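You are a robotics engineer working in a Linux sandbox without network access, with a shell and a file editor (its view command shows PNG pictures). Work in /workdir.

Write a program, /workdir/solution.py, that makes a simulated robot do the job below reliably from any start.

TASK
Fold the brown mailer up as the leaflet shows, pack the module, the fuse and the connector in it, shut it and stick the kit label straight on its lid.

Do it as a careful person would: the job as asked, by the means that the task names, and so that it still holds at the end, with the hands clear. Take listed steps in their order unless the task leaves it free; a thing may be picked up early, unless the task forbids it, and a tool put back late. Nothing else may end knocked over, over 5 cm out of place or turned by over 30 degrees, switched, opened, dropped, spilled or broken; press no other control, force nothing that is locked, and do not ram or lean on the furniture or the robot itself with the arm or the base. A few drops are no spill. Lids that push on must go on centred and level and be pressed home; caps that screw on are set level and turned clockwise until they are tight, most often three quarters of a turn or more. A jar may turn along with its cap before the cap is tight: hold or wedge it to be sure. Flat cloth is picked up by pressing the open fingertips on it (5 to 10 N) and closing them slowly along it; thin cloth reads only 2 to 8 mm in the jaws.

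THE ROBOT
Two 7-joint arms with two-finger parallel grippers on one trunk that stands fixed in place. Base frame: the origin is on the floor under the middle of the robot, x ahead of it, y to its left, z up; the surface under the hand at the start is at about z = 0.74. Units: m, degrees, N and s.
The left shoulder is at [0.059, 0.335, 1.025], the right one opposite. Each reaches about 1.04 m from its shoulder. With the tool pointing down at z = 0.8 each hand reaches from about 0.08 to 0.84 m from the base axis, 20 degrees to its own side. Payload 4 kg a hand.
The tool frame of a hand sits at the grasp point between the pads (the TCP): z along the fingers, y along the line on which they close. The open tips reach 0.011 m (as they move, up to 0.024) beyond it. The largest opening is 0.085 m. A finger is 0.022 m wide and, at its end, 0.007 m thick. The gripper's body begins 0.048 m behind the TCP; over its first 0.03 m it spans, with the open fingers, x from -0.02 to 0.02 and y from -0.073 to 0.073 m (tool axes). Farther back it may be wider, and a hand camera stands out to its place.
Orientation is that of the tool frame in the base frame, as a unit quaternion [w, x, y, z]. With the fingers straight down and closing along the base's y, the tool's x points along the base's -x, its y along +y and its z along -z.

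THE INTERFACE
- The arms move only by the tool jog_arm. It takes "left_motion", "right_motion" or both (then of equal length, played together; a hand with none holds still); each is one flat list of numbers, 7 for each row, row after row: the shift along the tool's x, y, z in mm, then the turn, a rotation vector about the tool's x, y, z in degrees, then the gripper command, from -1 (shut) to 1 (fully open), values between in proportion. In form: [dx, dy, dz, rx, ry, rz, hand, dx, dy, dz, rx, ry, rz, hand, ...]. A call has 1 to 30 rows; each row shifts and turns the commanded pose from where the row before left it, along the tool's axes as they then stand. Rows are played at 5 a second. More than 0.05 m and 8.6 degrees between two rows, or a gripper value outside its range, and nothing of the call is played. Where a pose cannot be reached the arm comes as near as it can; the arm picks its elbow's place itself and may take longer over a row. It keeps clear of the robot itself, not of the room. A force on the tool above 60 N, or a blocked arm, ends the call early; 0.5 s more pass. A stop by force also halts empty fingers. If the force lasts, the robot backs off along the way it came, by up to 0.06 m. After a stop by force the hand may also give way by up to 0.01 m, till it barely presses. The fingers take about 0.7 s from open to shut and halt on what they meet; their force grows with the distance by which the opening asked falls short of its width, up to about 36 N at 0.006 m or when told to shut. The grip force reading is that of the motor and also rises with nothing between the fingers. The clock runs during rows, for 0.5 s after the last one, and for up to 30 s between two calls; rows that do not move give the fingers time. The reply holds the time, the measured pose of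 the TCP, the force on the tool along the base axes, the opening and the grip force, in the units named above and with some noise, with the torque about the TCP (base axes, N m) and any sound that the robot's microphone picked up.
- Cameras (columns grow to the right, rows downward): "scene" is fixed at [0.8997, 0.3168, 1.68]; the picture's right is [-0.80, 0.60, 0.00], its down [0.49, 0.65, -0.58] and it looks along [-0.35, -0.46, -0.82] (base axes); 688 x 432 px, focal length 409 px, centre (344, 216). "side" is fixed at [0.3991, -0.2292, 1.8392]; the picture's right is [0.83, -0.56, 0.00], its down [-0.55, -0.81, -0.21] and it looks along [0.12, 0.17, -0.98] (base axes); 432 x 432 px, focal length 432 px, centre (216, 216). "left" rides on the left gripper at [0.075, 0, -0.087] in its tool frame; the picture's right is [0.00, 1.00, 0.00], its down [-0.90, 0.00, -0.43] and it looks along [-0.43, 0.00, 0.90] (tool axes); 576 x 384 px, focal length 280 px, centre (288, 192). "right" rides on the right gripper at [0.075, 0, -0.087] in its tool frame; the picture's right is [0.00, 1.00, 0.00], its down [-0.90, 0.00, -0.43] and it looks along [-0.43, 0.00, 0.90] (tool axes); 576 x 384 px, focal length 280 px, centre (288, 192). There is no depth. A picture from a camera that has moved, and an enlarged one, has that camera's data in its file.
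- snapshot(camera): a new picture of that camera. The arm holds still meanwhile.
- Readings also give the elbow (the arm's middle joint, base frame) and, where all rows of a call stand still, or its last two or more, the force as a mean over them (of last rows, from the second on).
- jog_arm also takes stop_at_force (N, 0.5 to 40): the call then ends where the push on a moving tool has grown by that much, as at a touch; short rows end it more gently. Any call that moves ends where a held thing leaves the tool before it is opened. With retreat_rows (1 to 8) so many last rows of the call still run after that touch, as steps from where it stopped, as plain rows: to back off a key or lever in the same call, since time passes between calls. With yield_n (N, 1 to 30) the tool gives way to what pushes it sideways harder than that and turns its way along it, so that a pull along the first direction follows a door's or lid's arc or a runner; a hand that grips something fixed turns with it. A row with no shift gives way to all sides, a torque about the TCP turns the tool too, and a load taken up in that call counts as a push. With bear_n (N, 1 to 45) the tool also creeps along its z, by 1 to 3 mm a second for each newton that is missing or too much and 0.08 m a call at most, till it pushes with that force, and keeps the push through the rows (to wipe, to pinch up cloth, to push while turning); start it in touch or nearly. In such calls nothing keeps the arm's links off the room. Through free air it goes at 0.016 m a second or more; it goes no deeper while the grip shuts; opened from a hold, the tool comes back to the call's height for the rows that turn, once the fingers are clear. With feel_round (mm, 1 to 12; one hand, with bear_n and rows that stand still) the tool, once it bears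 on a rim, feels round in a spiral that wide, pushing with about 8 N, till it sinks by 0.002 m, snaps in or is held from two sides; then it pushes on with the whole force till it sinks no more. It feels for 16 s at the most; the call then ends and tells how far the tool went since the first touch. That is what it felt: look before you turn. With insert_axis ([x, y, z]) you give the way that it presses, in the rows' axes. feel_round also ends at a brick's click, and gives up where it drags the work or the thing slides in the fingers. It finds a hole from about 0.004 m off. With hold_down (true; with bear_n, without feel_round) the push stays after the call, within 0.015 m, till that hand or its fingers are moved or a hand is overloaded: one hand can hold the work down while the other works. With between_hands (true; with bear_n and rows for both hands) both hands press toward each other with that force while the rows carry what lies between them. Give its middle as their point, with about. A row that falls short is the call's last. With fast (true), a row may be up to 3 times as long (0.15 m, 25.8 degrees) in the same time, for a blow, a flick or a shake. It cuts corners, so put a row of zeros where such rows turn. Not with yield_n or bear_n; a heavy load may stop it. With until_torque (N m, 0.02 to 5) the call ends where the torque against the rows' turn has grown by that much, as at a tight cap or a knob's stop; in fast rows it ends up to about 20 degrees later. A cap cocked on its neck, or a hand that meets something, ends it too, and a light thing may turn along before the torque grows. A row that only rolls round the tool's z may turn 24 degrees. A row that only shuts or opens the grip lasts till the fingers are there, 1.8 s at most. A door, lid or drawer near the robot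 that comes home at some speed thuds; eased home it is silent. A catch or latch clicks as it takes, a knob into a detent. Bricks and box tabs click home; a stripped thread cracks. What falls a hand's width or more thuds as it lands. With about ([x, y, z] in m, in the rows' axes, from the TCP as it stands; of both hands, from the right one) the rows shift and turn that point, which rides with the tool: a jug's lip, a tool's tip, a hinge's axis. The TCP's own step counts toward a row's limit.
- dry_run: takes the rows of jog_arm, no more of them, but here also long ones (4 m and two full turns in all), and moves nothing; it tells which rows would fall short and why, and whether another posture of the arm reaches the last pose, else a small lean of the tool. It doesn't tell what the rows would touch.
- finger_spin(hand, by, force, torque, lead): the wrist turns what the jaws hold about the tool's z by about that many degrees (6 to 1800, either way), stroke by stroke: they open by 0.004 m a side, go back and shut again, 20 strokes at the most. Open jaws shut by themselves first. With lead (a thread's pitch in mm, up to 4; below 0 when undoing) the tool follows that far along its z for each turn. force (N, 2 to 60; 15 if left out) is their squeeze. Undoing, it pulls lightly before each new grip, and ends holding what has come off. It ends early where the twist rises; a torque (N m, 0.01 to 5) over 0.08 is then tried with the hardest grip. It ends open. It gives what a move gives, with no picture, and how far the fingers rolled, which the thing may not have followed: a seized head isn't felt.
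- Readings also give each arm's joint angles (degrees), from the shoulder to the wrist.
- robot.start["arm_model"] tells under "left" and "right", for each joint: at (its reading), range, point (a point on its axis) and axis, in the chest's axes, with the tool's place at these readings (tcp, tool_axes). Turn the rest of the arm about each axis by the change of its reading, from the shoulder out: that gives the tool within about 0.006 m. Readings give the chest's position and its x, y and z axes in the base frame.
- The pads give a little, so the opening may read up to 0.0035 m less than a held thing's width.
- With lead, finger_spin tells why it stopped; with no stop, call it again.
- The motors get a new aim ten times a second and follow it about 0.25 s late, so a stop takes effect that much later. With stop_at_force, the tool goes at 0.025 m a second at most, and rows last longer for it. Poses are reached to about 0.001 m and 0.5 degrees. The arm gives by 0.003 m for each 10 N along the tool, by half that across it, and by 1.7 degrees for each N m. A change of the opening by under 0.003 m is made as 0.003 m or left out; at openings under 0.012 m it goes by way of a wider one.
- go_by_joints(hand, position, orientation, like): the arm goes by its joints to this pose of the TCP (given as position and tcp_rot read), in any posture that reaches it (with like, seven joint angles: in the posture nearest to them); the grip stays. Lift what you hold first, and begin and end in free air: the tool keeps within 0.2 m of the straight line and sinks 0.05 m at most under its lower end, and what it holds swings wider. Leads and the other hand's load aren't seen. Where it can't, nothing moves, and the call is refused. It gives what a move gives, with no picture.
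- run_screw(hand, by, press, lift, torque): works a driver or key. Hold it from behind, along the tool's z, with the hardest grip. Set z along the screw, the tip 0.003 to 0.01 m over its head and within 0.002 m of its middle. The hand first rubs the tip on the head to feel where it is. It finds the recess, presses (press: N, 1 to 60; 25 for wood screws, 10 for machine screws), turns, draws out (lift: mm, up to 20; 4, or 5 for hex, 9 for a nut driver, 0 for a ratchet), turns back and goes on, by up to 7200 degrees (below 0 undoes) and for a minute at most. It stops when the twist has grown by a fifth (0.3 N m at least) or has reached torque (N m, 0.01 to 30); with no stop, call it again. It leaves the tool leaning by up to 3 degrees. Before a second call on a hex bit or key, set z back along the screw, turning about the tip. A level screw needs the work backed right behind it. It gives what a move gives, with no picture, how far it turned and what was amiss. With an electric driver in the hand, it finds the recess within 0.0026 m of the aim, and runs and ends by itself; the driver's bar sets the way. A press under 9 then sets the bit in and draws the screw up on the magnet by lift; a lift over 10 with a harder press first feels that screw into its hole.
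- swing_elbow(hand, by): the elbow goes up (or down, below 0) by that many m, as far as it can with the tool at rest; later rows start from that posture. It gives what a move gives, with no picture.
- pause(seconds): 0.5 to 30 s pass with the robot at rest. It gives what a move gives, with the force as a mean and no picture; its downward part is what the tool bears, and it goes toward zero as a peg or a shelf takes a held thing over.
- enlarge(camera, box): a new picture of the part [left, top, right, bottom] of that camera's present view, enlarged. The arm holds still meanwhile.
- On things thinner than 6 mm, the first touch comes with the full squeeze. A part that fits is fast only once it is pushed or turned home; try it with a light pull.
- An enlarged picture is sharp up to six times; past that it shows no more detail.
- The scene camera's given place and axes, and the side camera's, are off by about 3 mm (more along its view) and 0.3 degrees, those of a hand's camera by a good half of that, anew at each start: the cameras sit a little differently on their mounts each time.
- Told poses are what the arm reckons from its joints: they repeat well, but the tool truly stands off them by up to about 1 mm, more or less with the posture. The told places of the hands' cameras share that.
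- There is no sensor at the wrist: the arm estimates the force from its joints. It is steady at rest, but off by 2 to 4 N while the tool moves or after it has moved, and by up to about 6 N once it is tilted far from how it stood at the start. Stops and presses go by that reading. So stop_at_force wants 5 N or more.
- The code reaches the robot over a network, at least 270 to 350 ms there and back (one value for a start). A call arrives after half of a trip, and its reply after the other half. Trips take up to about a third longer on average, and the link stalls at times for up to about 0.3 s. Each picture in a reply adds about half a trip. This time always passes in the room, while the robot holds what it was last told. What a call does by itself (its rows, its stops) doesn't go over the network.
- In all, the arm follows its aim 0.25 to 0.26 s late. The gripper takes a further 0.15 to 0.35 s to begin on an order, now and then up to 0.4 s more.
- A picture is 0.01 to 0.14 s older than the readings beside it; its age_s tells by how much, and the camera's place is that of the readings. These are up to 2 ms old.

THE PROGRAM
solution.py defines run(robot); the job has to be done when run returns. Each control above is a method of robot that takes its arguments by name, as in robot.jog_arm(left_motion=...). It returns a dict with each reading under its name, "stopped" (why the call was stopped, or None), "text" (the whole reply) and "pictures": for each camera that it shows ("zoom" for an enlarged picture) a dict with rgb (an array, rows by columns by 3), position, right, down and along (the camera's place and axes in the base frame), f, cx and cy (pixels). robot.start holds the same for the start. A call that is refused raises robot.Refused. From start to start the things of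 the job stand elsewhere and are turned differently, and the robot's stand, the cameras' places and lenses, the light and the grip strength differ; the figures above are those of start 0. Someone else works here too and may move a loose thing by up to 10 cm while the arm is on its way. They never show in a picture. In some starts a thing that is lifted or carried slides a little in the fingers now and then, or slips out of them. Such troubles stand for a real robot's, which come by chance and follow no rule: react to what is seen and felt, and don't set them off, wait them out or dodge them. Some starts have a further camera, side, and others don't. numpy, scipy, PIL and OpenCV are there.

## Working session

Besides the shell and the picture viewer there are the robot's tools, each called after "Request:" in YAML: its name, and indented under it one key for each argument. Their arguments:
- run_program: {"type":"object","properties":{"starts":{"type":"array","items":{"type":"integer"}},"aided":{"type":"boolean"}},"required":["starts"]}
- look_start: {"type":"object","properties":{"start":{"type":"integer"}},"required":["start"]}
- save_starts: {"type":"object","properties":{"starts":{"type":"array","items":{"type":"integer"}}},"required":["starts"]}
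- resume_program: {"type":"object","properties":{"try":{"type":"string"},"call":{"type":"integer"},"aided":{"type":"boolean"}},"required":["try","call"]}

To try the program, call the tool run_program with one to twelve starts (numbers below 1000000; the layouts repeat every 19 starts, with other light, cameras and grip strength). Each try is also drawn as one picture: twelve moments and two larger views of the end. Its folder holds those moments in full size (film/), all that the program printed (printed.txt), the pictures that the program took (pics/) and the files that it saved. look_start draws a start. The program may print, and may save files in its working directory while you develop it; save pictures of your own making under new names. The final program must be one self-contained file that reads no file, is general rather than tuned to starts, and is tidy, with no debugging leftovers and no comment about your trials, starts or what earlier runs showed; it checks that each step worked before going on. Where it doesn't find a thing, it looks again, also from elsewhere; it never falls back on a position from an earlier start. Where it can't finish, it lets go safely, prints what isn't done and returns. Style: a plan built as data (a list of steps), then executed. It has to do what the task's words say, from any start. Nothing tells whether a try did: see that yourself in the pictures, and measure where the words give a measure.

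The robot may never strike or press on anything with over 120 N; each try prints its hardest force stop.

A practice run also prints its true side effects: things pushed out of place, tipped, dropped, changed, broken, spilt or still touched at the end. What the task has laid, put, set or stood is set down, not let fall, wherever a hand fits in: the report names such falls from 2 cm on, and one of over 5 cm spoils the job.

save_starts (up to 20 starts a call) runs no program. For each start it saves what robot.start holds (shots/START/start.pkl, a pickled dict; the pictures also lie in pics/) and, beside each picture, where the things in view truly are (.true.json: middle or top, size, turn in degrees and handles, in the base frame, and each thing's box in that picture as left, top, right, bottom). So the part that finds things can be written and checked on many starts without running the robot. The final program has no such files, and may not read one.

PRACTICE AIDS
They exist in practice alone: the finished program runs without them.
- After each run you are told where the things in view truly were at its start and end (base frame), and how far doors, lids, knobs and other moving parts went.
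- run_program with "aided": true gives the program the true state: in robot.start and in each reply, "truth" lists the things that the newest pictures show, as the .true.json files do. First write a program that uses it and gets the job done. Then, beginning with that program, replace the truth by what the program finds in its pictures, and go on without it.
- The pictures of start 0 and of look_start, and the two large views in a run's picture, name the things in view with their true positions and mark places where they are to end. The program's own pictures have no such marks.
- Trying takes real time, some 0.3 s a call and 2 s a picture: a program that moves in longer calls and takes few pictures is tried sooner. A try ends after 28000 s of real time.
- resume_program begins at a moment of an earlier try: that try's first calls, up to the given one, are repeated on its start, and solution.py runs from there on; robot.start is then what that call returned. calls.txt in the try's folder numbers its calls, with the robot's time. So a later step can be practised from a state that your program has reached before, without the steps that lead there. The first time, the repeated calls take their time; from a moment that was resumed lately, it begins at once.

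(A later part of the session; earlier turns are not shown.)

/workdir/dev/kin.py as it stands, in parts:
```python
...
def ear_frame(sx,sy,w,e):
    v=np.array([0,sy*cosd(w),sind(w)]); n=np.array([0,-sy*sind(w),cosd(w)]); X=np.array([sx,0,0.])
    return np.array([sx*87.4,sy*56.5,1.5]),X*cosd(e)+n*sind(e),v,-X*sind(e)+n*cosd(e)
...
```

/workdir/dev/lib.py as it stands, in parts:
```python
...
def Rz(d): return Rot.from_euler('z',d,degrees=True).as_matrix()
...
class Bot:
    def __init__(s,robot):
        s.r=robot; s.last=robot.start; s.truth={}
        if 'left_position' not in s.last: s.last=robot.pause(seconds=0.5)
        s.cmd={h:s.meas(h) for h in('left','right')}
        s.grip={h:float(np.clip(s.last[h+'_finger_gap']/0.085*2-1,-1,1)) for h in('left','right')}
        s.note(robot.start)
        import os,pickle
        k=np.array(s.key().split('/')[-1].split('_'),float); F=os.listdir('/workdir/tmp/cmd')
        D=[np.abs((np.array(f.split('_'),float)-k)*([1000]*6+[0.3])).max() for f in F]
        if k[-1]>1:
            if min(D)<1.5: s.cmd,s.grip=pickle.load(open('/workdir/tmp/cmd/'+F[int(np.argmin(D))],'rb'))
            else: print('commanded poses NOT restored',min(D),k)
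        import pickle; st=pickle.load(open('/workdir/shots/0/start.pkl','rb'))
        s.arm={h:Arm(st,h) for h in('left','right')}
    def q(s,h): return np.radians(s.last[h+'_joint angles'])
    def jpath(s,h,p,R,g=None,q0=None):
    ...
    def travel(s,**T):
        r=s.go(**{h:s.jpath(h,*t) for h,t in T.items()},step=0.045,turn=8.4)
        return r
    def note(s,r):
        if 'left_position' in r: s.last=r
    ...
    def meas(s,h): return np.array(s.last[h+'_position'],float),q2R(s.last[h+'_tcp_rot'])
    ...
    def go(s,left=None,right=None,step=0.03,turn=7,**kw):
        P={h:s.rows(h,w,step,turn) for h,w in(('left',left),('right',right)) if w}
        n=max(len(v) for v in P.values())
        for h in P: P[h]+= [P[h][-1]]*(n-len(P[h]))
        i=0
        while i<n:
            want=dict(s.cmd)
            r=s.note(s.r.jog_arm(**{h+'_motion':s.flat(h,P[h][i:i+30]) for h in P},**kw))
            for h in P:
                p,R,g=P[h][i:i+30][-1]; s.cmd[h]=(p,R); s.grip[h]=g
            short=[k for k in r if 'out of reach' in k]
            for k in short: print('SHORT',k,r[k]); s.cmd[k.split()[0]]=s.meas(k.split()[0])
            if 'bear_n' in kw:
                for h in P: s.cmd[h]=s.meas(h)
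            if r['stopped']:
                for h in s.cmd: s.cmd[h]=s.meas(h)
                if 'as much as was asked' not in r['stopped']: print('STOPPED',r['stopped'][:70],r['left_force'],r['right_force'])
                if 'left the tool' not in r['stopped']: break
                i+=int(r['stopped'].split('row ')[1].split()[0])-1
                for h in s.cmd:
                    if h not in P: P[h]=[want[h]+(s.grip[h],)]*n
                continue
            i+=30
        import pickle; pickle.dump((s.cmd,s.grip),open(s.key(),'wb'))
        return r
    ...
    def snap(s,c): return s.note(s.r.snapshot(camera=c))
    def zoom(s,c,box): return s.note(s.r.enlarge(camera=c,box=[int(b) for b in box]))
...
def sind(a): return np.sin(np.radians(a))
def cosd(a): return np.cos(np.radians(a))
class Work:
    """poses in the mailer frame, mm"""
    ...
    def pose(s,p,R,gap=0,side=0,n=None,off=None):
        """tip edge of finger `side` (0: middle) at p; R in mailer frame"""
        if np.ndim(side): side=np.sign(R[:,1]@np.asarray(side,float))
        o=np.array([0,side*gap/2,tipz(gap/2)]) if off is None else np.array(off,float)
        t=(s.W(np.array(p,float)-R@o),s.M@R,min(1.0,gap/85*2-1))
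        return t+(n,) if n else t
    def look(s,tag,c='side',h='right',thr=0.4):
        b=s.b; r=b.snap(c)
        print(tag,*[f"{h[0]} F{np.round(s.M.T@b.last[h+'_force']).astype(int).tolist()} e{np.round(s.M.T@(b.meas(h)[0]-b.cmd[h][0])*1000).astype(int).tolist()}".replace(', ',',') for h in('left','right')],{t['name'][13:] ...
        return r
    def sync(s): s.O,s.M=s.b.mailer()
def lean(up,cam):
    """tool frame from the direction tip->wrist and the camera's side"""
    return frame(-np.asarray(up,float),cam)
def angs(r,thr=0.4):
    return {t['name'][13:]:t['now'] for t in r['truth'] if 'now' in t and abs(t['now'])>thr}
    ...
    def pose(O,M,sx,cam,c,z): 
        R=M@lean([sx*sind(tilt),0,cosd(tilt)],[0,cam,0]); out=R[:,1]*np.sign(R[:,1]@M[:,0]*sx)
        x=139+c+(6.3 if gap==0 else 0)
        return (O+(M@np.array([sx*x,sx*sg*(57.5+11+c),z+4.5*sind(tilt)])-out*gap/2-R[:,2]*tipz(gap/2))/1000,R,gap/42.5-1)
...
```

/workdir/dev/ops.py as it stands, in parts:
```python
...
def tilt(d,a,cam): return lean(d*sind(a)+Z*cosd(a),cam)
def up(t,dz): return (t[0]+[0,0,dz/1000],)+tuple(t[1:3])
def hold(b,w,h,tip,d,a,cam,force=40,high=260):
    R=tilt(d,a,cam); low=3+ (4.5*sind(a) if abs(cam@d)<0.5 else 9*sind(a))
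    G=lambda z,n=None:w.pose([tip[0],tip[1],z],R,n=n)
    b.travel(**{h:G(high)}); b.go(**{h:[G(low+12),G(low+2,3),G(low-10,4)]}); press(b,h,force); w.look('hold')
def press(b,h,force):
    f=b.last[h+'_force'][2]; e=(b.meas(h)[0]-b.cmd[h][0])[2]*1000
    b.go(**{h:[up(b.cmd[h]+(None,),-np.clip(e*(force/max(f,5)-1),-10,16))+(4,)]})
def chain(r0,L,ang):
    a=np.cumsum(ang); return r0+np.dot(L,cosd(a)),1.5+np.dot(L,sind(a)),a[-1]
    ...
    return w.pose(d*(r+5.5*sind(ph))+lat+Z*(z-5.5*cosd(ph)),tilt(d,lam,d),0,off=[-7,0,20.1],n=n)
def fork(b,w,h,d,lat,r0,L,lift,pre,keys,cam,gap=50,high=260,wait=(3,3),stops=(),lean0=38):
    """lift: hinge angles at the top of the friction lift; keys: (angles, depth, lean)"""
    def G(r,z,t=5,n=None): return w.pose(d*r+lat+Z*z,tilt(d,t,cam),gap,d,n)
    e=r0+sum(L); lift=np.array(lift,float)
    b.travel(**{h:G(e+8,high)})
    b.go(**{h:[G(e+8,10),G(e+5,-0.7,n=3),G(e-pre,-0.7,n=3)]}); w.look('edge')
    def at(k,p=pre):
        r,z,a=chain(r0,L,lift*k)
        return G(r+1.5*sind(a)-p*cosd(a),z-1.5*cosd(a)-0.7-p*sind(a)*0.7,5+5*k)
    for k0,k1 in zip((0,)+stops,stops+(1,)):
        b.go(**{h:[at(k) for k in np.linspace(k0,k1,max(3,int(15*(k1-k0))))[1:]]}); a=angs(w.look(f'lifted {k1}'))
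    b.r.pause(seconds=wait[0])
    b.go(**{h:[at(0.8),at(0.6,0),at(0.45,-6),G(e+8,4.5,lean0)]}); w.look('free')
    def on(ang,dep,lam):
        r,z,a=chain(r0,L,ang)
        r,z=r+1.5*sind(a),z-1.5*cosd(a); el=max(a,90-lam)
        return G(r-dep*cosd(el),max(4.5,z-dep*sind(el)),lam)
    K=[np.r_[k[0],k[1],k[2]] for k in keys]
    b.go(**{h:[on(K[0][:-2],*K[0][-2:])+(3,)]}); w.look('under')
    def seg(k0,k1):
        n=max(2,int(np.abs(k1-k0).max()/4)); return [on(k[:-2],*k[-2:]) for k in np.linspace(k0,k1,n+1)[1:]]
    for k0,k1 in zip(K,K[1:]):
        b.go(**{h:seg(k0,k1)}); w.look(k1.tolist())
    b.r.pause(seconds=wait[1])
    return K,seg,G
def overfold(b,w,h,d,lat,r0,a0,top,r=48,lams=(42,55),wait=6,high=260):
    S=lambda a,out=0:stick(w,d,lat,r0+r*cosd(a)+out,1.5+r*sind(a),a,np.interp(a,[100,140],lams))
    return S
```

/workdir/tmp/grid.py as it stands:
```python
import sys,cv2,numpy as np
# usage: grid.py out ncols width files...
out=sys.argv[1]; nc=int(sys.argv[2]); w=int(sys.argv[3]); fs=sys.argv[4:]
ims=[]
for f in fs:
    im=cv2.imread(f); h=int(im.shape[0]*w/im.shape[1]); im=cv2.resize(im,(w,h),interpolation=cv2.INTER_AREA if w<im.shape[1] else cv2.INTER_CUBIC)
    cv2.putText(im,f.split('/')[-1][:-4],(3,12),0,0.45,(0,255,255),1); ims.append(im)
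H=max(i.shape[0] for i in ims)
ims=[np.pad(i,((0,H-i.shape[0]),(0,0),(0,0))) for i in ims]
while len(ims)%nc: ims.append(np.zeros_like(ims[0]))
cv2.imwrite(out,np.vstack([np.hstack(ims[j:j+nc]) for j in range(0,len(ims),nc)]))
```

```bash
cd /workdir; cat >> dev/lib.py <<'E'
def zoom_tool(b,h,pt,half=14):
    d=np.array(pt,float)-[75,0,-87]; z=d@[-0.43,0,0.903]; u=288+280*d[1]/z; v=192+280*(d@[-0.903,0,-0.43])/z; k=280*half/z
    return b.zoom(h,[max(0,u-1.5*k),max(0,v-k),min(576,u+1.5*k),min(384,v+k)])
E
cat > solution.py <<'E'
import sys; sys.path.insert(0,'/workdir/dev')
from ops import *
def run(robot):
    b=Bot(robot)
    w=Work(b); P=w.pose
    press(b,'right',48)
    F=lambda r,z,t=5,n=None:P([-42,-r,z],tilt(-Y,t,-X),50,-Y,n)
    b.travel(left=F(122,260)); s=np.sign(tilt(-Y,5,-X)[:,1]@-Y)
    for pre in(13,):
        b.go(left=[F(122,10),F(120,-1,n=3)]); zoom_tool(b,'left',(11,25*s,18),20); b.go(left=[F(113.6-pre,-1,7,n=4)]); w.look(f'edge {pre}'); zoom_tool(b,'left',(11,25*s,18),20)
        a0=0
        for a1 in(8,13,16,19,22,25,28,34):
            b.go(left=[F(56.5+(57.1-pre)*cosd(a)+2.5*sind(a),1.5+(57.1-pre)*sind(a)-2.5*cosd(a),7) for a in np.linspace(a0,a1,3)[1:]]); a=angs(zoom_tool(b,'left',(11,25*s,18),20)).get('front wall',0); a0=a1
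            print(a1,a,np.round(w.M.T@b.last['left_force'],1),np.round(w.M.T@(b.meas('left')[0]-b.cmd['left'][0])*1000,1),b.last['left_finger_gap'],np.round(np.degrees(Rot.from_matrix(b.cmd['left'][1].T@b.meas('left')[1]).as_rotvec()),1))
        b.go(left=[F(125,26)]); w.look('  free')
E
```

```text
(no output)
```

Request:
resume_program:
  try: "runs/034_start12"
  call: 52
  aided: true

```text
start 12: the program ran to its end; ended at 156 s after 25 calls; force stops 0; side effects: bx box is still touched; picture: runs/037_start12/film.png
truly, at the start (base frame, m): brown mailer middle [0.342, 0.019, 0.741], turned -81.0 degrees; module middle [0.39, 0.364, 0.749], turned -174.0 degrees; brown mailer inside top [0.346, 0.02, 0.743], turned -81.0 degrees; fuse middle [0.551, 0.325, 0.75], turned 159.0 degrees; connector middle [0.47, 0.302, 0.751], turned -73.0 degrees; kit label middle [0.293, -0.362, 0.815], turned -51.0 degrees; brown mailer right outer wall middle [0.361, -0.099, 0.741], turned to -0.0 degrees (shut 90.0, open 0.0); brown mailer right back ear middle [0.443, -0.078, 0.741], turned to 0.0 degrees (shut 90.0, open 0.0); brown mailer back wall middle [0.427, 0.033, 0.741], turned to -0.0 degrees (shut 90.0, open 0.0); brown mailer right wall top middle [0.366, -0.131, 0.741], turned to 0.0 degrees (shut 90.0, open 0.0); brown mailer right front ear middle [0.277, -0.105, 0.741], turned to -0.0 degrees (shut 90.0, open 0.0); brown mailer front wall middle [0.258, 0.006, 0.741], turned to 0.0 degrees (shut 90.0, open 0.0); brown mailer right inner wall middle [0.371, -0.162, 0.741], turned to 0.0 degrees (shut 90.0, open 0.0); masking tape middle [0.797, 0.385, 0.752], turned -82.0 degrees; brown mailer right lid wing middle [0.526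, -0.053, 0.741], turned to 0.0 degrees (shut 90.0, open 0.0); brown mailer lid middle [0.509, 0.046, 0.741], turned to -0.0 degrees (shut 90.0, open 0.0)
truly, at the end (base frame, m): brown mailer middle [0.419, 0.081, 0.741], turned -180.0 degrees; module middle [0.39, 0.364, 0.749], turned -174.0 degrees; brown mailer inside top [0.419, 0.077, 0.743], turned -180.0 degrees; fuse middle [0.551, 0.325, 0.75], turned 159.0 degrees; connector middle [0.47, 0.302, 0.751], turned -73.0 degrees; kit label middle [0.293, -0.362, 0.815], turned -51.0 degrees; brown mailer front wall middle [0.419, 0.166, 0.744], turned to 5.6 degrees (shut 90.0, open 0.0); brown mailer right outer wall middle [0.299, 0.08, 0.742], turned to 0.2 degrees (shut 90.0, open 0.0); brown mailer right back ear middle [0.307, 0.019, 0.769], turned to -0.9 degrees (shut 90.0, open 0.0); brown mailer back wall middle [0.419, 0.02, 0.77], turned to 80.8 degrees (shut 90.0, open 0.0); brown mailer left front ear middle [0.531, 0.165, 0.744], turned to 0.0 degrees (shut 90.0, open 0.0); brown mailer right wall top middle [0.266, 0.08, 0.742], turned to 0.1 degrees (shut 90.0, open 0.0); brown mailer right front ear middle [0.306, 0.165, 0.744], turned to 0.0 degrees (shut 90.0, open 0.0); brown mailer right lid wing middle [0.318, 0.009, 0.854], turned to 0.0 degrees (shut 90.0, open 0.0); brown mailer lid middle [0.419, 0.01, 0.853], turned to 3.8 degrees (shut 90.0, open 0.0); brown mailer right inner wall middle [0.235, 0.08, 0.742], turned to -0.0 degrees (shut 90.0, open 0.0)
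truly, parts that move: brown mailer right outer wall turns from 90 (shut) to 0 (open) degrees: -0 at the start, -0 to 0.2 on the way, 0.2 at the end; brown mailer right back ear turns from 90 (shut) to 0 (open) degrees: 0 at the start, -1 to 0 on the way, -0.9 at the end; brown mailer back wall turns from 90 (shut) to 0 (open) degrees: -0 at the start, -0 to 81 on the way, 80.8 at the end; brown mailer right wall top turns from 90 (shut) to 0 (open) degrees: 0 at the start, 0 to 0.1 on the way, 0.1 at the end; brown mailer right front ear turns from 90 (shut) to 0 (open) degrees: -0 at the start, -0 to -0 on the way, 0 at the end; brown mailer front wall turns from 90 (shut) to 0 (open) degrees: 0 at the start, 0 to 22.7 on the way, 5.6 at the end; brown mailer right inner wall turns from 90 (shut) to 0 (open) degrees: 0 at the start, 0 to 0 on the way, -0 at the end; brown mailer right lid wing turns from 90 (shut) to 0 (open) degrees: 0 at the start, 0 to 0 on the way, 0 at the end
edge 13 l F[0,-15,6] e[-1,-10,0] r F[7,12,50] e[-1,-1,24] {'right back ear': -0.9, 'back wall': 80.8, 'lid': 3.8} ([0.418, 0.081], -179.0, 0)
8 3.2 [ -1.5 -14.2   0. ] [ -1.  -10.2  -2.4] 0.0533 [ 1.4 -0.1  0.1]
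13 6.3 [ -0.7 -13.7   0. ] [ -1.3 -10.5  -3.5] 0.0533 [ 1.4 -0.2  0.2]
16 9.2 [ -1.9 -12.6  -0.6] [ -1.8 -10.2  -2.6] 0.0529 [ 1.3 -0.2  0.2]
19 11.2 [ -2.3 -12.8  -0.9] [ -1.8 -10.1  -3. ] 0.0533 [ 1.3 -0.2  0.2]
22 13.5 [ -3.4 -13.   -1.5] [ -1.9 -10.2  -2.9] 0.0533 [ 1.3 -0.2  0.2]
25 15.5 [ -3.8 -12.8  -1.2] [ -2.3 -10.7  -2.9] 0.0533 [ 1.2 -0.1  0.1]
28 18.1 [ -3.5 -13.6  -1. ] [ -2.2 -10.8  -3.1] 0.0533 [ 1.3 -0.1  0.1]
34 22.7 [ -4.3 -13.8   1.2] [ -2.3 -10.8  -2.6] 0.0536 [1.4 0.1 0.1]
  free l F[1,1,0] e[0,-1,-1] r F[6,12,50] e[-1,-1,25] {'front wall': 5.6, 'right back ear': -0.9, 'back wall': 80.8, 'lid': 3.8} ([0.419, 0.081], -180.0, 0)
```

```bash
cd /workdir; python3 tmp/grid.py tmp/g.png 4 450 $(ls runs/037_start12/pics/*zoom.png | head -8)
```

```text
(no output)
```

View /workdir/tmp/g.png

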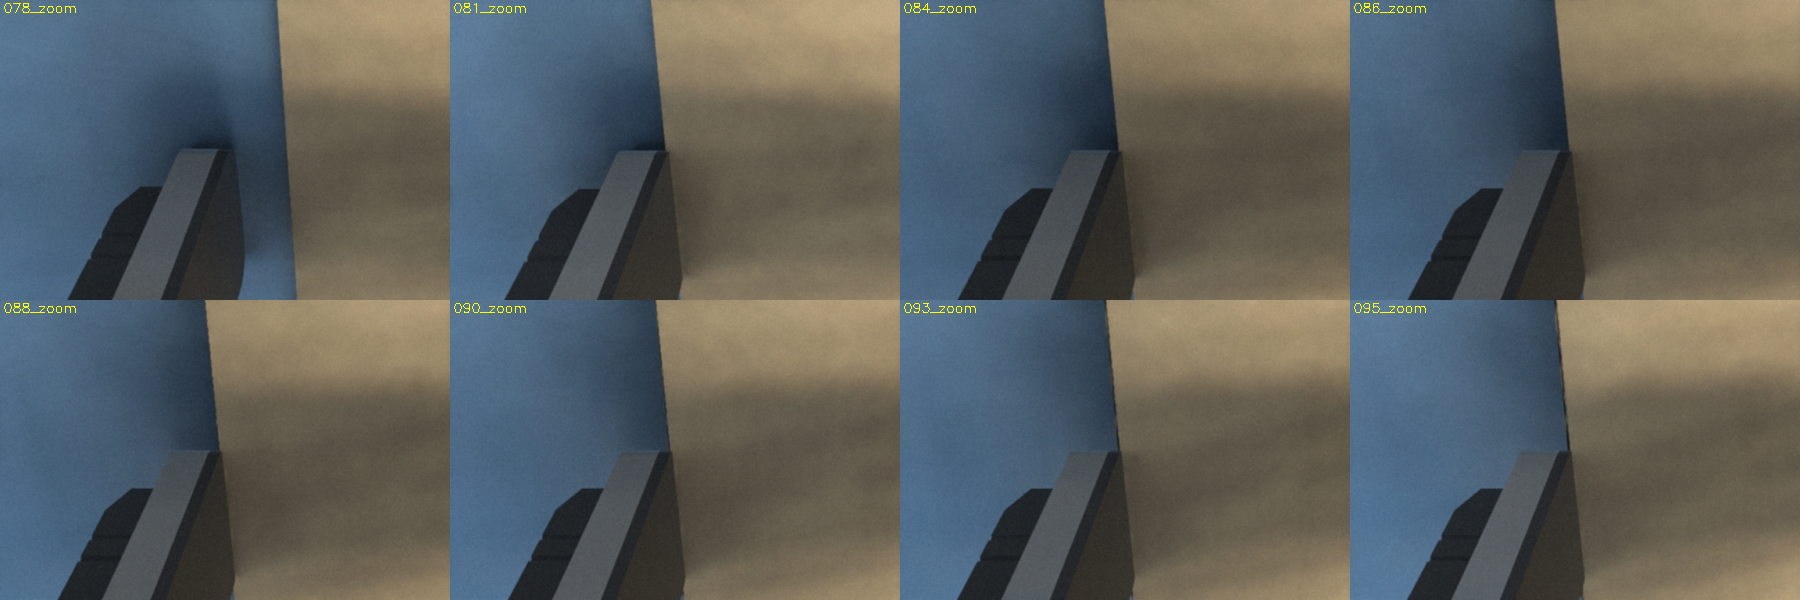

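```bash
cd /workdir; python3 - <<'E'
s=open('dev/ops.py').read()
a=s.index("def fork("); b=s.index("def overfold(")
s=s[:a]+'''def fork(b,w,h,d,lat,r0,L,lift,pre,keys,cam,gap=50,high=260,wait=(3,3),stops=(),lean0=38,lat2=None):
    """lift: hinge angles at the top of the friction lift; keys: (angles, depth, lean)"""
    lat=[lat]
    def G(r,z,t=7,n=None): return w.pose(d*r+lat[0]+Z*z,tilt(d,t,cam),gap,d,n)
    e=r0+sum(L); lift=np.array(lift,float)
    b.travel(**{h:G(e+8,high)})
    b.go(**{h:[G(e+8,10),G(e+5,-1,n=3),G(e-pre[0],-1,n=4)]}); w.look('edge')
    def at(k,p=None):
        r,z,a=chain(r0,L,lift*k); p=np.interp(k,np.linspace(0,1,len(pre)),pre) if p is None else p
        return G(r+1.5*sind(a)-p,z-1.5*cosd(a)-1)
    for k0,k1 in zip((0,)+stops,stops+(1,)):
        b.go(**{h:[at(k) for k in np.linspace(k0,k1,max(3,int(15*(k1-k0))))[1:]]}); a=angs(w.look(f'lifted {k1}'))
    b.r.pause(seconds=wait[0])
    b.go(**{h:[at(0.8,pre[-1]*0.7),at(0.6,0),at(0.45,-6),G(e+8,4.5,lean0)]}); w.look('free')
    if lat2 is not None: lat[0]=lat2; b.go(**{h:[G(e+8,4.5,lean0)]})
    def on(ang,dep,lam):
        r,z,a=chain(r0,L,ang)
        r,z=r+1.5*sind(a),z-1.5*cosd(a); el=max(a,90-lam)
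        return G(r-dep*cosd(el),max(4.5,z-dep*sind(el)),lam)
    K=[np.r_[k[0],k[1],k[2]] for k in keys]
    b.go(**{h:[on(K[0][:-2],*K[0][-2:])+(3,)]}); w.look('under')
    def seg(k0,k1):
        n=max(2,int(np.abs(k1-k0).max()/4)); return [on(k[:-2],*k[-2:]) for k in np.linspace(k0,k1,n+1)[1:]]
    for k0,k1 in zip(K,K[1:]):
        b.go(**{h:seg(k0,k1)}); w.look(k1.tolist())
    b.r.pause(seconds=wait[1])
    return K,seg,G
'''+s[b:]
open('dev/ops.py','w').write(s)
E
cat > solution.py <<'E'
import sys; sys.path.insert(0,'/workdir/dev')
from ops import *
def run(robot):
    b=Bot(robot)
    w=Work(b); P=w.pose
    hold(b,w,'right',(60,13),X,30,-Y,50); w.sync()
    keys=[((15,),12,38),((45,),12,20),((90,),12,5),((110,),12,15),((141,),12,40)]
    K,seg,G=fork(b,w,'left',-Y,25*X,56.5,[57.1],(42,),[14,14,12,7],keys,-X,wait=(3,6),stops=(0.5,),lat2=-25*X); w.look('held'); b.snap('scene')
    b.go(left=seg(K[4],K[3])+seg(K[3],np.array([70,12,10]))); 
    b.go(left=[up(b.cmd['left']+(None,),100)]); w.look('free')
    b.go(left=[up(b.cmd['left']+(None,),120)],right=[up(b.cmd['right']+(None,),30),up(b.cmd['right']+(None,),280)]); w.look('free')
E
```

```text
(no output)
```

Request:
resume_program:
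  try: "runs/034_start12"
  call: 50
  aided: true

```text
start 12: the program ran to its end; ended at 186 s after 33 calls; force stops 0; side effects: none; picture: runs/038_start12/film.png
truly, at the start (base frame, m): brown mailer middle [0.342, 0.019, 0.741], turned -81.0 degrees; module middle [0.39, 0.364, 0.749], turned -174.0 degrees; brown mailer inside top [0.346, 0.02, 0.743], turned -81.0 degrees; fuse middle [0.551, 0.325, 0.75], turned 159.0 degrees; connector middle [0.47, 0.302, 0.751], turned -73.0 degrees; kit label middle [0.293, -0.362, 0.815], turned -51.0 degrees; brown mailer right outer wall middle [0.361, -0.099, 0.741], turned to -0.0 degrees (shut 90.0, open 0.0); brown mailer right back ear middle [0.443, -0.078, 0.741], turned to 0.0 degrees (shut 90.0, open 0.0); brown mailer back wall middle [0.427, 0.033, 0.741], turned to -0.0 degrees (shut 90.0, open 0.0); brown mailer right wall top middle [0.366, -0.131, 0.741], turned to 0.0 degrees (shut 90.0, open 0.0); brown mailer right front ear middle [0.277, -0.105, 0.741], turned to -0.0 degrees (shut 90.0, open 0.0); brown mailer front wall middle [0.258, 0.006, 0.741], turned to 0.0 degrees (shut 90.0, open 0.0); brown mailer right inner wall middle [0.371, -0.162, 0.741], turned to 0.0 degrees (shut 90.0, open 0.0); masking tape middle [0.797, 0.385, 0.752], turned -82.0 degrees; brown mailer right lid wing middle [0.526, -0.053, 0.741], turned to 0.0 degrees (shut 90.0, open 0.0); brown mailer lid middle [0.509, 0.046, 0.741], turned to -0.0 degrees (shut 90.0, open 0.0)
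truly, at the end (base frame, m): brown mailer middle [0.419, 0.075, 0.741], turned 177.0 degrees; module middle [0.39, 0.364, 0.749], turned -174.0 degrees; brown mailer inside top [0.419, 0.071, 0.743], turned 177.0 degrees; fuse middle [0.551, 0.325, 0.75], turned 159.0 degrees; connector middle [0.47, 0.302, 0.751], turned -73.0 degrees; kit label middle [0.293, -0.362, 0.815], turned -51.0 degrees; brown mailer tuck flap middle [0.415, -0.01, 0.932], turned to 1.3 degrees (shut 90.0, open 0.0); brown mailer right lid wing middle [0.315, 0.005, 0.854], turned to 0.0 degrees (shut 90.0, open 0.0); brown mailer lid middle [0.416, 0.001, 0.853], turned to 3.0 degrees (shut 90.0, open 0.0); brown mailer left lid wing middle [0.516, -0.004, 0.854], turned to 0.0 degrees (shut 90.0, open 0.0); brown mailer right back ear middle [0.304, 0.019, 0.769], turned to -0.9 degrees (shut 90.0, open 0.0); brown mailer front wall middle [0.423, 0.16, 0.746], turned to 8.9 degrees (shut 90.0, open 0.0); brown mailer back wall middle [0.416, 0.014, 0.77], turned to 79.1 degrees (shut 90.0, open 0.0); brown mailer left front ear middle [0.535, 0.154, 0.746], turned to 0.0 degrees (shut 90.0, open 0.0); brown mailer left back ear middle [0.528, 0.008, 0.769], turned to -0.9 degrees (shut 90.0, open 0.0); brown mailer right outer wall middle [0.299, 0.081, 0.742], turned to 0.1 degrees (shut 90.0, open 0.0)
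truly, parts that move: brown mailer right outer wall turns from 90 (shut) to 0 (open) degrees: -0 at the start, -0 to 0.2 on the way, 0.1 at the end; brown mailer right back ear turns from 90 (shut) to 0 (open) degrees: 0 at the start, -1 to 0 on the way, -0.9 at the end; brown mailer back wall turns from 90 (shut) to 0 (open) degrees: -0 at the start, -0 to 80.8 on the way, 79.1 at the end; brown mailer right wall top turns from 90 (shut) to 0 (open) degrees: 0 at the start, 0 to 0.1 on the way, 0.1 at the end; brown mailer right front ear turns from 90 (shut) to 0 (open) degrees: -0 at the start, -0 to -0 on the way, 0 at the end; brown mailer front wall turns from 90 (shut) to 0 (open) degrees: 0 at the start, 0 to 23 on the way, 8.9 at the end; brown mailer right inner wall turns from 90 (shut) to 0 (open) degrees: 0 at the start, 0 to 0 on the way, -0 at the end; brown mailer right lid wing turns from 90 (shut) to 0 (open) degrees: 0 at the start, 0 to 0 on the way, 0 at the end
hold l F[0,-1,0] e[-2,3,-13] r F[8,10,42] e[0,1,19] {'right back ear': -1.0, 'back wall': 80.7, 'lid': 3.0, 'left back ear': -1.0} ([0.418, 0.081], -179.0, 0)
edge l F[2,-26,36] e[-1,-16,-2] r F[7,9,41] e[0,1,19] {'right back ear': -1.0, 'back wall': 80.7, 'lid': 3.0} ([0.418, 0.081], -179.0, 0)
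lifted 0.5 l F[-4,-19,0] e[-2,-13,-17] r F[11,7,47] e[0,1,19] {'front wall': 3.9, 'right back ear': -0.9, 'back wall': 80.7, 'lid': 3.0} ([0.418, 0.081], -179.0, 0)
lifted 1 l F[-2,-18,3] e[-2,-12,-17] r F[7,9,42] e[0,1,19] {'front wall': 22.7, 'right back ear': -0.9, 'back wall': 80.7, 'lid': 3.0} ([0.418, 0.08], -179.0, 0)
free l F[1,-3,4] e[-1,-1,-14] r F[6,10,41] e[-1,2,19] {'front wall': 7.1, 'right back ear': -0.9, 'back wall': 80.7, 'lid': 3.0} ([0.419, 0.08], -179.0, 0)
under l F[-3,-16,4] e[-3,-9,-15] r F[5,10,41] e[-1,1,19] {'front wall': 7.5, 'right back ear': -0.9, 'back wall': 80.5, 'lid': 3.0} ([0.419, 0.079], -180.0, 0)
[45, 12, 20] l F[-3,-17,3] e[-4,-11,-16] r F[6,10,41] e[-1,2,19] {'front wall': 14.1, 'right back ear': -0.9, 'back wall': 80.5, 'lid': 3.0} ([0.42, 0.078], 180.0, 0)
[90, 12, 5] l F[0,-2,0] e[-1,0,-17] r F[5,11,43] e[-2,3,19] {'right back ear': -0.9, 'front wall': 8.9, 'back wall': 79.3, 'left outer wall': 0.9, 'lid': 3.0} ([0.42, 0.074], 177.0, 0)
[110, 12, 15] l F[0,-1,1] e[-1,0,-16] r F[4,11,42] e[-2,3,19] {'right back ear': -0.9, 'front wall': 8.9, 'back wall': 79.3, 'left outer wall': 0.9} ([0.42, 0.074], 177.0, 0)
[141, 12, 40] l F[-1,-1,-1] e[0,0,-17] r F[4,11,41] e[-2,3,19] {'right back ear': -0.9, 'front wall': 8.9, 'back wall': 79.3, 'left outer wall': 0.9} ([0.421, 0.074], 177.0, 0)
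held l F[-1,-1,-1] e[0,0,-17] r F[4,11,41] e[-2,3,19] {'right back ear': -0.9, 'front wall': 8.9, 'back wall': 79.3, 'left outer wall': 0.9} ([0.421, 0.074], 177.0, 0)
free l F[0,0,0] e[-1,1,-16] r F[3,8,41] e[-2,2,19] {'right back ear': -0.9, 'back wall': 79.3, 'front wall': 8.9, 'lid': 3.0, 'tuck flap': 1.3} ([0.421, 0.075], 177.0, 0)
free l F[0,0,1] e[-2,3,-17] r F[-1,2,1] e[0,0,0] {'tuck flap': 1.3, 'lid': 3.0, 'right back ear': -0.9, 'front wall': 8.9, 'back wall': 79.1, 'left back ear': -0.9} ([0.419, 0.075], 177.0, 0)
```

```bash
cd /workdir; python3 - <<'E'
s=open('dev/lib.py').read()
s=s.replace("""            else: print('commanded poses NOT restored',min(D),k)
""","""            else: print('commanded poses NOT restored',min(D),k)
            for h in s.cmd:
                if np.linalg.norm(s.last[h+'_force'])<7 and np.linalg.norm(s.meas(h)[0]-s.cmd[h][0])>0.004: s.cmd[h]=s.meas(h)
""")
a=s.index("        print(tag,*[f\"{h[0]} F"); b=s.index("        return r\n    def sync")
s=s[:a]+'''        sh=lambda n:''.join(x[0].upper() for x in n.split()[2:]).replace('LL','Lw').replace('RL','Rw')
        now={sh(t['name']):round(t['now']) for t in r['truth'] if 'now' in t}
        now.update({'at':(round(t['centre'][0]*1000),round(t['centre'][1]*1000),round(t['yaw']),t['tilt']) for t in r['truth'] if t['name']=='brown mailer'})
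        old=s.__dict__.setdefault('old',{}); out=[]
        for h in('left','right'):
            F=np.round(s.M.T@b.last[h+'_force']).astype(int); e=np.round(s.M.T@(b.meas(h)[0]-b.cmd[h][0])*1000).astype(int)
            if h not in old or np.abs(old[h]-np.r_[F,e]).max()>=3: out.append(f"{h[0]}:F{F.tolist()}e{e.tolist()}"); old[h]=np.r_[F,e]
        print(str(tag).replace(', ',','),*[x.replace(', ',',') for x in out+[f'{k}={v}' for k,v in now.items() if old.get(k,0)!=v]]); old.update(now)
'''+s[b:]
s=s.replace("print('STOPPED',r['stopped'][:70],r['left_force'],r['right_force'])","print('STOP',r['stopped'][11:60])")
open('dev/lib.py','w').write(s)
E
```

```text
(no output)
```

Request:
resume_program:
  try: "runs/034_start12"
  call: 50
  aided: true

```text
start 12: the program ran to its end; ended at 186 s after 33 calls; force stops 0; side effects: none; picture: runs/039_start12/film.png
truly, at the start (base frame, m): brown mailer middle [0.342, 0.019, 0.741], turned -81.0 degrees; module middle [0.39, 0.364, 0.749], turned -174.0 degrees; brown mailer inside top [0.346, 0.02, 0.743], turned -81.0 degrees; fuse middle [0.551, 0.325, 0.75], turned 159.0 degrees; connector middle [0.47, 0.302, 0.751], turned -73.0 degrees; kit label middle [0.293, -0.362, 0.815], turned -51.0 degrees; brown mailer right outer wall middle [0.361, -0.099, 0.741], turned to -0.0 degrees (shut 90.0, open 0.0); brown mailer right back ear middle [0.443, -0.078, 0.741], turned to 0.0 degrees (shut 90.0, open 0.0); brown mailer back wall middle [0.427, 0.033, 0.741], turned to -0.0 degrees (shut 90.0, open 0.0); brown mailer right wall top middle [0.366, -0.131, 0.741], turned to 0.0 degrees (shut 90.0, open 0.0); brown mailer right front ear middle [0.277, -0.105, 0.741], turned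 to -0.0 degrees (shut 90.0, open 0.0); brown mailer front wall middle [0.258, 0.006, 0.741], turned to 0.0 degrees (shut 90.0, open 0.0); brown mailer right inner wall middle [0.371, -0.162, 0.741], turned to 0.0 degrees (shut 90.0, open 0.0); masking tape middle [0.797, 0.385, 0.752], turned -82.0 degrees; brown mailer right lid wing middle [0.526, -0.053, 0.741], turned to 0.0 degrees (shut 90.0, open 0.0); brown mailer lid middle [0.509, 0.046, 0.741], turned to -0.0 degrees (shut 90.0, open 0.0)
truly, at the end (base frame, m): brown mailer middle [0.418, 0.081, 0.741], turned -179.0 degrees; module middle [0.39, 0.364, 0.749], turned -174.0 degrees; brown mailer inside top [0.418, 0.077, 0.743], turned -179.0 degrees; fuse middle [0.551, 0.325, 0.75], turned 159.0 degrees; connector middle [0.47, 0.302, 0.751], turned -73.0 degrees; kit label middle [0.293, -0.362, 0.815], turned -51.0 degrees; brown mailer tuck flap middle [0.419, -0.001, 0.933], turned to 1.3 degrees (shut 90.0, open 0.0); brown mailer right lid wing middle [0.318, 0.007, 0.854], turned to 0.0 degrees (shut 90.0, open 0.0); brown mailer lid middle [0.419, 0.008, 0.853], turned to 3.0 degrees (shut 90.0, open 0.0); brown mailer left lid wing middle [0.52, 0.009, 0.854], turned to 0.0 degrees (shut 90.0, open 0.0); brown mailer front wall middle [0.418, 0.142, 0.77], turned to 80.7 degrees (shut 90.0, open 0.0); brown mailer right back ear middle [0.307, 0.018, 0.769], turned to -0.9 degrees (shut 90.0, open 0.0); brown mailer back wall middle [0.419, 0.02, 0.77], turned to 80.3 degrees (shut 90.0, open 0.0); brown mailer right front ear middle [0.305, 0.141, 0.769], turned to -1.2 degrees (shut 90.0, open 0.0); brown mailer left front ear middle [0.53, 0.144, 0.769], turned to -1.2 degrees (shut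 90.0, open 0.0); brown mailer right outer wall middle [0.298, 0.08, 0.742], turned to 0.2 degrees (shut 90.0, open 0.0)
truly, parts that move: brown mailer right outer wall turns from 90 (shut) to 0 (open) degrees: -0 at the start, -0 to 0.2 on the way, 0.2 at the end; brown mailer right back ear turns from 90 (shut) to 0 (open) degrees: 0 at the start, -1 to 0 on the way, -0.9 at the end; brown mailer back wall turns from 90 (shut) to 0 (open) degrees: -0 at the start, -0 to 80.8 on the way, 80.3 at the end; brown mailer right wall top turns from 90 (shut) to 0 (open) degrees: 0 at the start, 0 to 0.1 on the way, 0.1 at the end; brown mailer right front ear turns from 90 (shut) to 0 (open) degrees: -0 at the start, -4.5 to -0 on the way, -1.2 at the end; brown mailer front wall turns from 90 (shut) to 0 (open) degrees: 0 at the start, 0 to 136.9 on the way, 80.7 at the end; brown mailer right inner wall turns from 90 (shut) to 0 (open) degrees: 0 at the start, 0 to 0 on the way, -0 at the end; brown mailer right lid wing turns from 90 (shut) to 0 (open) degrees: 0 at the start, 0 to 0 on the way, 0 at the end
hold l:F[0,-1,0]e[0,1,0] r:F[8,10,42]e[0,1,19] RBE=-1 BW=81 L=3 LBE=-1 at=(418,81,-179,0)
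edge l:F[-1,-15,5]e[-1,-11,0]
lifted 0.5 l:F[-2,-16,2]e[-1,-10,-2] FW=18
lifted 1 l:F[-1,-9,1]e[-1,-5,-2] FW=38
free l:F[-1,-1,0]e[0,0,0] FW=19 at=(419,81,-179,0)
under r:F[5,9,40]e[-1,1,19]
[45,12,20] l:F[1,-5,0]e[1,-3,-2] FW=40
[90,12,5] l:F[-2,-5,1]e[0,-2,-1] FW=85
[110,12,15] FW=105
[141,12,40] l:F[0,-6,4]e[-1,-2,1] FW=136 RFE=-3 LFE=-3
held FW=137 RFE=-4 LFE=-4 at=(419,81,-180,0)
free l:F[2,0,1]e[0,-1,-1] FW=81 TF=1 at=(420,81,-180,0)
free r:F[-1,2,-1]e[1,0,0] BW=80 RFE=-1 LFE=-1 at=(418,81,-179,0)
```

```bash
cd /workdir; tail -2 runs/039_start12/calls.txt; cat >> dev/ops.py <<'E'
def shift(b,w,h,goal,yaw,wall=81,cam=-X):
    v=np.array([0,-cosd(wall),sind(wall)]); R=lean(v,cam); p=np.array([0,-56.5,1.5])+32*v
    G=lambda dz,gap,n=None:w.pose(p+Z*dz,R,gap,n=n)
    b.travel(**{h:G(230,30)}); b.go(**{h:[G(40,30),G(0,30),G(0,30,1),G(0,0,6)]}); w.look('pinched'); print(b.last[h+'_finger_gap'])
    O,M=w.O,w.M; y0=np.degrees(np.arctan2(M[1,0],M[0,0])); d=(yaw-y0+180)%360-180; way=[]
    for t in np.linspace(0,1,max(5,int(abs(d)/5)))[1:]:
        w.O,w.M=O+(np.r_[goal,0.74]-O)*t,Rz(y0+d*t); way.append(G(0.5,0))
    b.go(**{h:way}); b.go(**{h:[G(0,30,5),G(230,30)]}); w.look('shifted'); w.sync()
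def tip_on(w,P,nu,R,n=None):
    """shut fingers touch point P of a face; nu points from the fingers into the face"""
    x,y,z=nu@R; hh=7*abs(x)+6.3*abs(y)+4*np.hypot(x,z)
    return w.pose(P-nu*hh,R,0,off=[0,0,20.1],n=n)
def ear(b,w,h,sx,sy,wall=81,top=155,a=38,r=30,first=True,wait=6):
    from kin import ear_frame
    R=tilt(sx*X,45,-Y)
    def at(e,out=0):
        H,u,v,m=ear_frame(sx,sy,wall,e); return tip_on(w,H+a*u+r*v-(1.5+out)*m,m,R)
    H,u,v,m=ear_frame(sx,sy,wall,0); o=lambda t,dx,dz=0:(t[0]+w.M@np.array([sx*dx,0,dz])/1000,)+t[1:]
    if first: b.travel(**{h:o(at(0,8),60,220)})
    b.go(**{h:[o(at(0,8),50,10),at(0,8)]})
    for e0,e1 in((0,45),(45,100),(100,top)):
        b.go(**{h:[at(e) for e in np.linspace(e0,e1,7)]}); w.look(f'ear {e1}')
    b.r.pause(seconds=wait)
    b.go(**{h:[at(e) for e in np.linspace(top,85,7)]+[o(at(85),60,10)]}); w.look('free')
E
cat > solution.py <<'E'
import sys; sys.path.insert(0,'/workdir/dev')
from ops import *
def run(robot):
    b=Bot(robot)
    w=Work(b); P=w.pose
    b.go(right=[(b.cmd['right'][0]+[0,-0.25,0.0],None)])
    shift(b,w,'left',(0.43,0.04),90)
    b.go(left=[(b.cmd['left'][0]+[0,0.22,0.0],None)])
    hold(b,w,'right',(-35,-5),-X,20,-X,40); w.sync()
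    ear(b,w,'left',1,1); ear(b,w,'left',1,-1,first=False); b.snap('scene'); b.snap('left')
E
```

```text
82 185.1 s jog_arm
83 185.4 s snapshot
```

Request:
resume_program:
  try: "runs/039_start12"
  call: 82
  aided: true

```text
start 12: the program ran to its end; ended at 275 s after 36 calls; force stops 0; side effects: bx box is still touched; picture: runs/040_start12/film.png
truly, at the start (base frame, m): brown mailer middle [0.342, 0.019, 0.741], turned -81.0 degrees; module middle [0.39, 0.364, 0.749], turned -174.0 degrees; brown mailer inside top [0.346, 0.02, 0.743], turned -81.0 degrees; fuse middle [0.551, 0.325, 0.75], turned 159.0 degrees; connector middle [0.47, 0.302, 0.751], turned -73.0 degrees; kit label middle [0.293, -0.362, 0.815], turned -51.0 degrees; brown mailer right outer wall middle [0.361, -0.099, 0.741], turned to -0.0 degrees (shut 90.0, open 0.0); brown mailer right back ear middle [0.443, -0.078, 0.741], turned to 0.0 degrees (shut 90.0, open 0.0); brown mailer back wall middle [0.427, 0.033, 0.741], turned to -0.0 degrees (shut 90.0, open 0.0); brown mailer right wall top middle [0.366, -0.131, 0.741], turned to 0.0 degrees (shut 90.0, open 0.0); brown mailer right front ear middle [0.277, -0.105, 0.741], turned to -0.0 degrees (shut 90.0, open 0.0); brown mailer front wall middle [0.258, 0.006, 0.741], turned to 0.0 degrees (shut 90.0, open 0.0); brown mailer right inner wall middle [0.371, -0.162, 0.741], turned to 0.0 degrees (shut 90.0, open 0.0); masking tape middle [0.797, 0.385, 0.752], turned -82.0 degrees; brown mailer right lid wing middle [0.526, -0.053, 0.741], turned to 0.0 degrees (shut 90.0, open 0.0); brown mailer lid middle [0.509, 0.046, 0.741], turned to -0.0 degrees (shut 90.0, open 0.0)
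truly, at the end (base frame, m): brown mailer middle [0.432, 0.041, 0.741], turned 91.0 degrees; module middle [0.39, 0.364, 0.749], turned -174.0 degrees; brown mailer inside top [0.428, 0.041, 0.743], turned 91.0 degrees; connector middle [0.47, 0.302, 0.751], turned -73.0 degrees; kit label middle [0.293, -0.362, 0.815], turned -51.0 degrees; brown mailer right inner wall middle [0.429, 0.225, 0.742], turned to -0.0 degrees (shut 90.0, open 0.0); brown mailer right wall top middle [0.43, 0.193, 0.742], turned to 0.1 degrees (shut 90.0, open 0.0); brown mailer front wall middle [0.497, 0.042, 0.769], turned to 73.6 degrees (shut 90.0, open 0.0); brown mailer back wall middle [0.368, 0.04, 0.77], turned to 74.5 degrees (shut 90.0, open 0.0); brown mailer left outer wall middle [0.434, -0.079, 0.742], turned to 0.2 degrees (shut 90.0, open 0.0); brown mailer right outer wall middle [0.43, 0.161, 0.742], turned to 0.1 degrees (shut 90.0, open 0.0); brown mailer right front ear middle [0.471, 0.129, 0.775], turned to 88.7 degrees (shut 90.0, open 0.0); brown mailer left front ear middle [0.498, -0.071, 0.768], turned to -1.1 degrees (shut 90.0, open 0.0); brown mailer left back ear middle [0.369, -0.073, 0.768], turned to -0.9 degrees (shut 90.0, open 0.0); brown mailer right back ear middle [0.391, 0.128, 0.775], turned to 87.7 degrees (shut 90.0, open 0.0); brown mailer left wall top middle [0.434, -0.112, 0.742], turned to 0.1 degrees (shut 90.0, open 0.0)
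truly, parts that move: brown mailer right outer wall turns from 90 (shut) to 0 (open) degrees: -0 at the start, -0 to 0.2 on the way, 0.1 at the end; brown mailer right back ear turns from 90 (shut) to 0 (open) degrees: 0 at the start, -1 to 148.4 on the way, 87.7 at the end; brown mailer back wall turns from 90 (shut) to 0 (open) degrees: -0 at the start, -0 to 87.5 on the way, 74.5 at the end; brown mailer right wall top turns from 90 (shut) to 0 (open) degrees: 0 at the start, 0 to 0.1 on the way, 0.1 at the end; brown mailer right front ear turns from 90 (shut) to 0 (open) degrees: -0 at the start, -4.5 to 150.9 on the way, 88.7 at the end; brown mailer front wall turns from 90 (shut) to 0 (open) degrees: 0 at the start, 0 to 136.9 on the way, 73.6 at the end; brown mailer right inner wall turns from 90 (shut) to 0 (open) degrees: 0 at the start, 0 to 0 on the way, -0 at the end; brown mailer right lid wing turns from 90 (shut) to 0 (open) degrees: 0 at the start, -1 to 1.4 on the way, 1.4 at the end
pinched l:F[1,0,2]e[0,0,-2] r:F[-1,2,0]e[0,-1,1] FW=81 RFE=-1 LFE=-1 BW=80 L=3 RBE=-1 LBE=-1 at=(418,81,-179,0)
0.003
shifted r:F[-3,-1,0]e[1,0,1] TF=1 BW=78 at=(431,40,90,0)
hold r:F[-9,7,39]e[0,1,19]
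ear 45 RBE=40 BW=88
ear 100 l:F[3,0,-1]e[0,0,-1] RBE=98 BW=87
ear 155 l:F[13,-1,3]e[5,1,0] RBE=148 BW=74 RwW=-1 L=6
free l:F[2,0,1]e[1,1,-1] RBE=88 RwW=1 at=(431,40,91,0)
ear 45 RFE=38 FW=89 at=(432,40,91,0)
ear 100 RFE=99 FW=88
ear 155 RFE=150 FW=74
free r:F[-7,4,38]e[0,-1,19] RFE=89 at=(432,41,91,0)
```

```bash
cd /workdir; ls runs/040_start12/pics | grep png | tr '\n' ' '; tail -4 runs/040_start12/calls.txt; python3 - <<'E'
import cv2,glob,numpy as np
f=sorted(glob.glob('runs/040_start12/pics/*scene.png'))[-1]; a=cv2.imread(f)[80:380,200:560]
g=sorted(glob.glob('runs/040_start12/pics/*left.png'))[-1]; b=cv2.imread(g)
a=cv2.resize(a,(720,600),interpolation=cv2.INTER_CUBIC); b=cv2.resize(b,(900,600))
cv2.imwrite('tmp/g.png',np.hstack([a,b]))
E
```

```text
115_side.png 118_side.png 126_side.png 131_side.png 133_side.png 135_side.png 139_side.png 142_side.png 144_side.png 147_side.png 150_side.png 151_scene.png 152_left.png 115 273.4 s jog_arm
116 273.8 s snapshot
117 274.2 s snapshot
118 274.7 s snapshot
```

View /workdir/tmp/g.png

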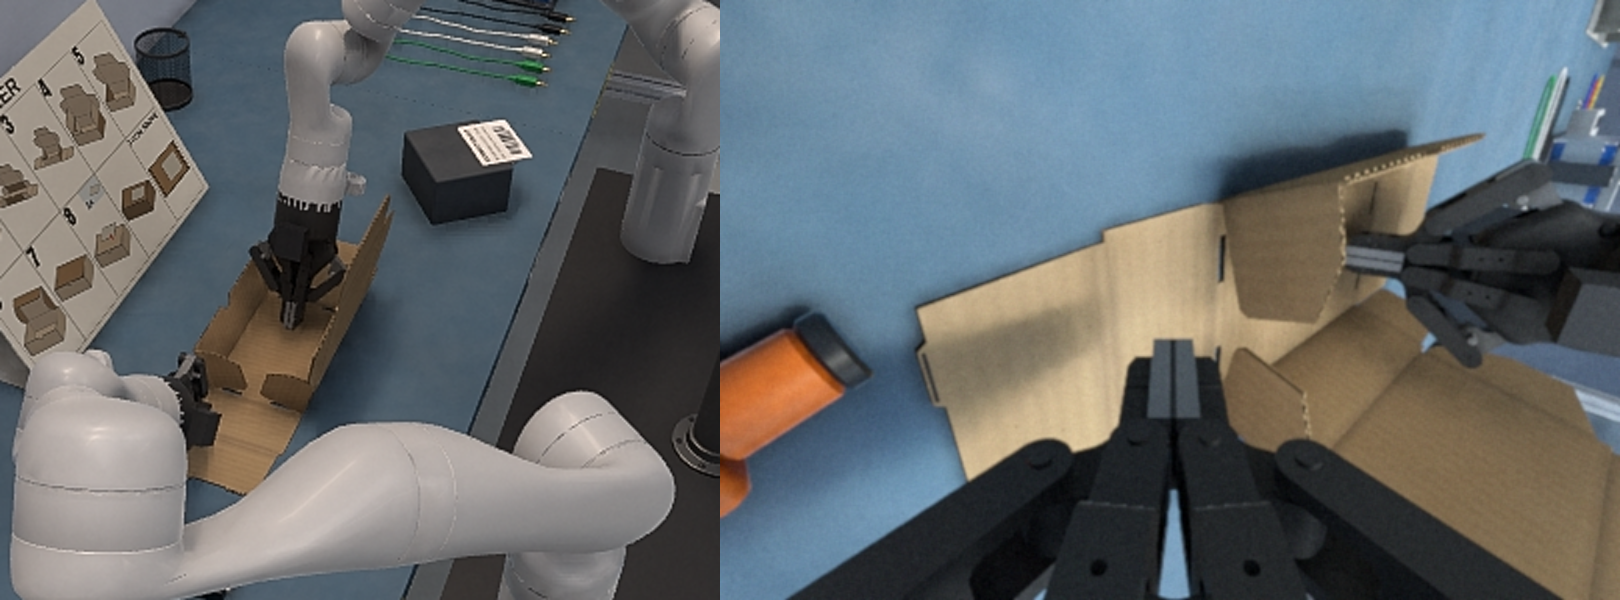

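```bash
cd /workdir; python3 - <<'E'
s=open('dev/ops.py').read()
s=s.replace("return G(r+1.5*sind(a)-p,z-1.5*cosd(a)-1)","return G(r+1.5*sind(a)-p*cosd(a),z-1.5*cosd(a)-1-0.4*max(p,0)*sind(a))")
open('dev/ops.py','w').write(s)
E
cat > solution.py <<'E'
import sys; sys.path.insert(0,'/workdir/dev')
from ops import *
def run(robot):
    b=Bot(robot)
    w=Work(b); P=w.pose
    keys=[((0,10,10),12,38),((20,14,14),14,35),((50,14,14),16,15),((70,14,14),16,10),((88,14,14),16,5),((90,30,30),16,10),((90,45,45),16,15)]
    K,seg,G=fork(b,w,'left',X,6*Y,90.8,[58.1,6.8,54.8],(0,30,30),[8,9,9,8],keys,-Y,wait=(3,4),stops=(0.3,0.6),high=100); w.look('held'); b.snap('scene'); b.snap('left')
    b.go(left=seg(K[-1],np.array([70,30,30,16,15]))+seg(np.array([70,30,30,16,15]),np.array([45,20,20,16,15]))); 
    b.go(left=[up(b.cmd['left']+(None,),60)]); w.look('free'); b.snap('left')
E
```

```text
(no output)
```

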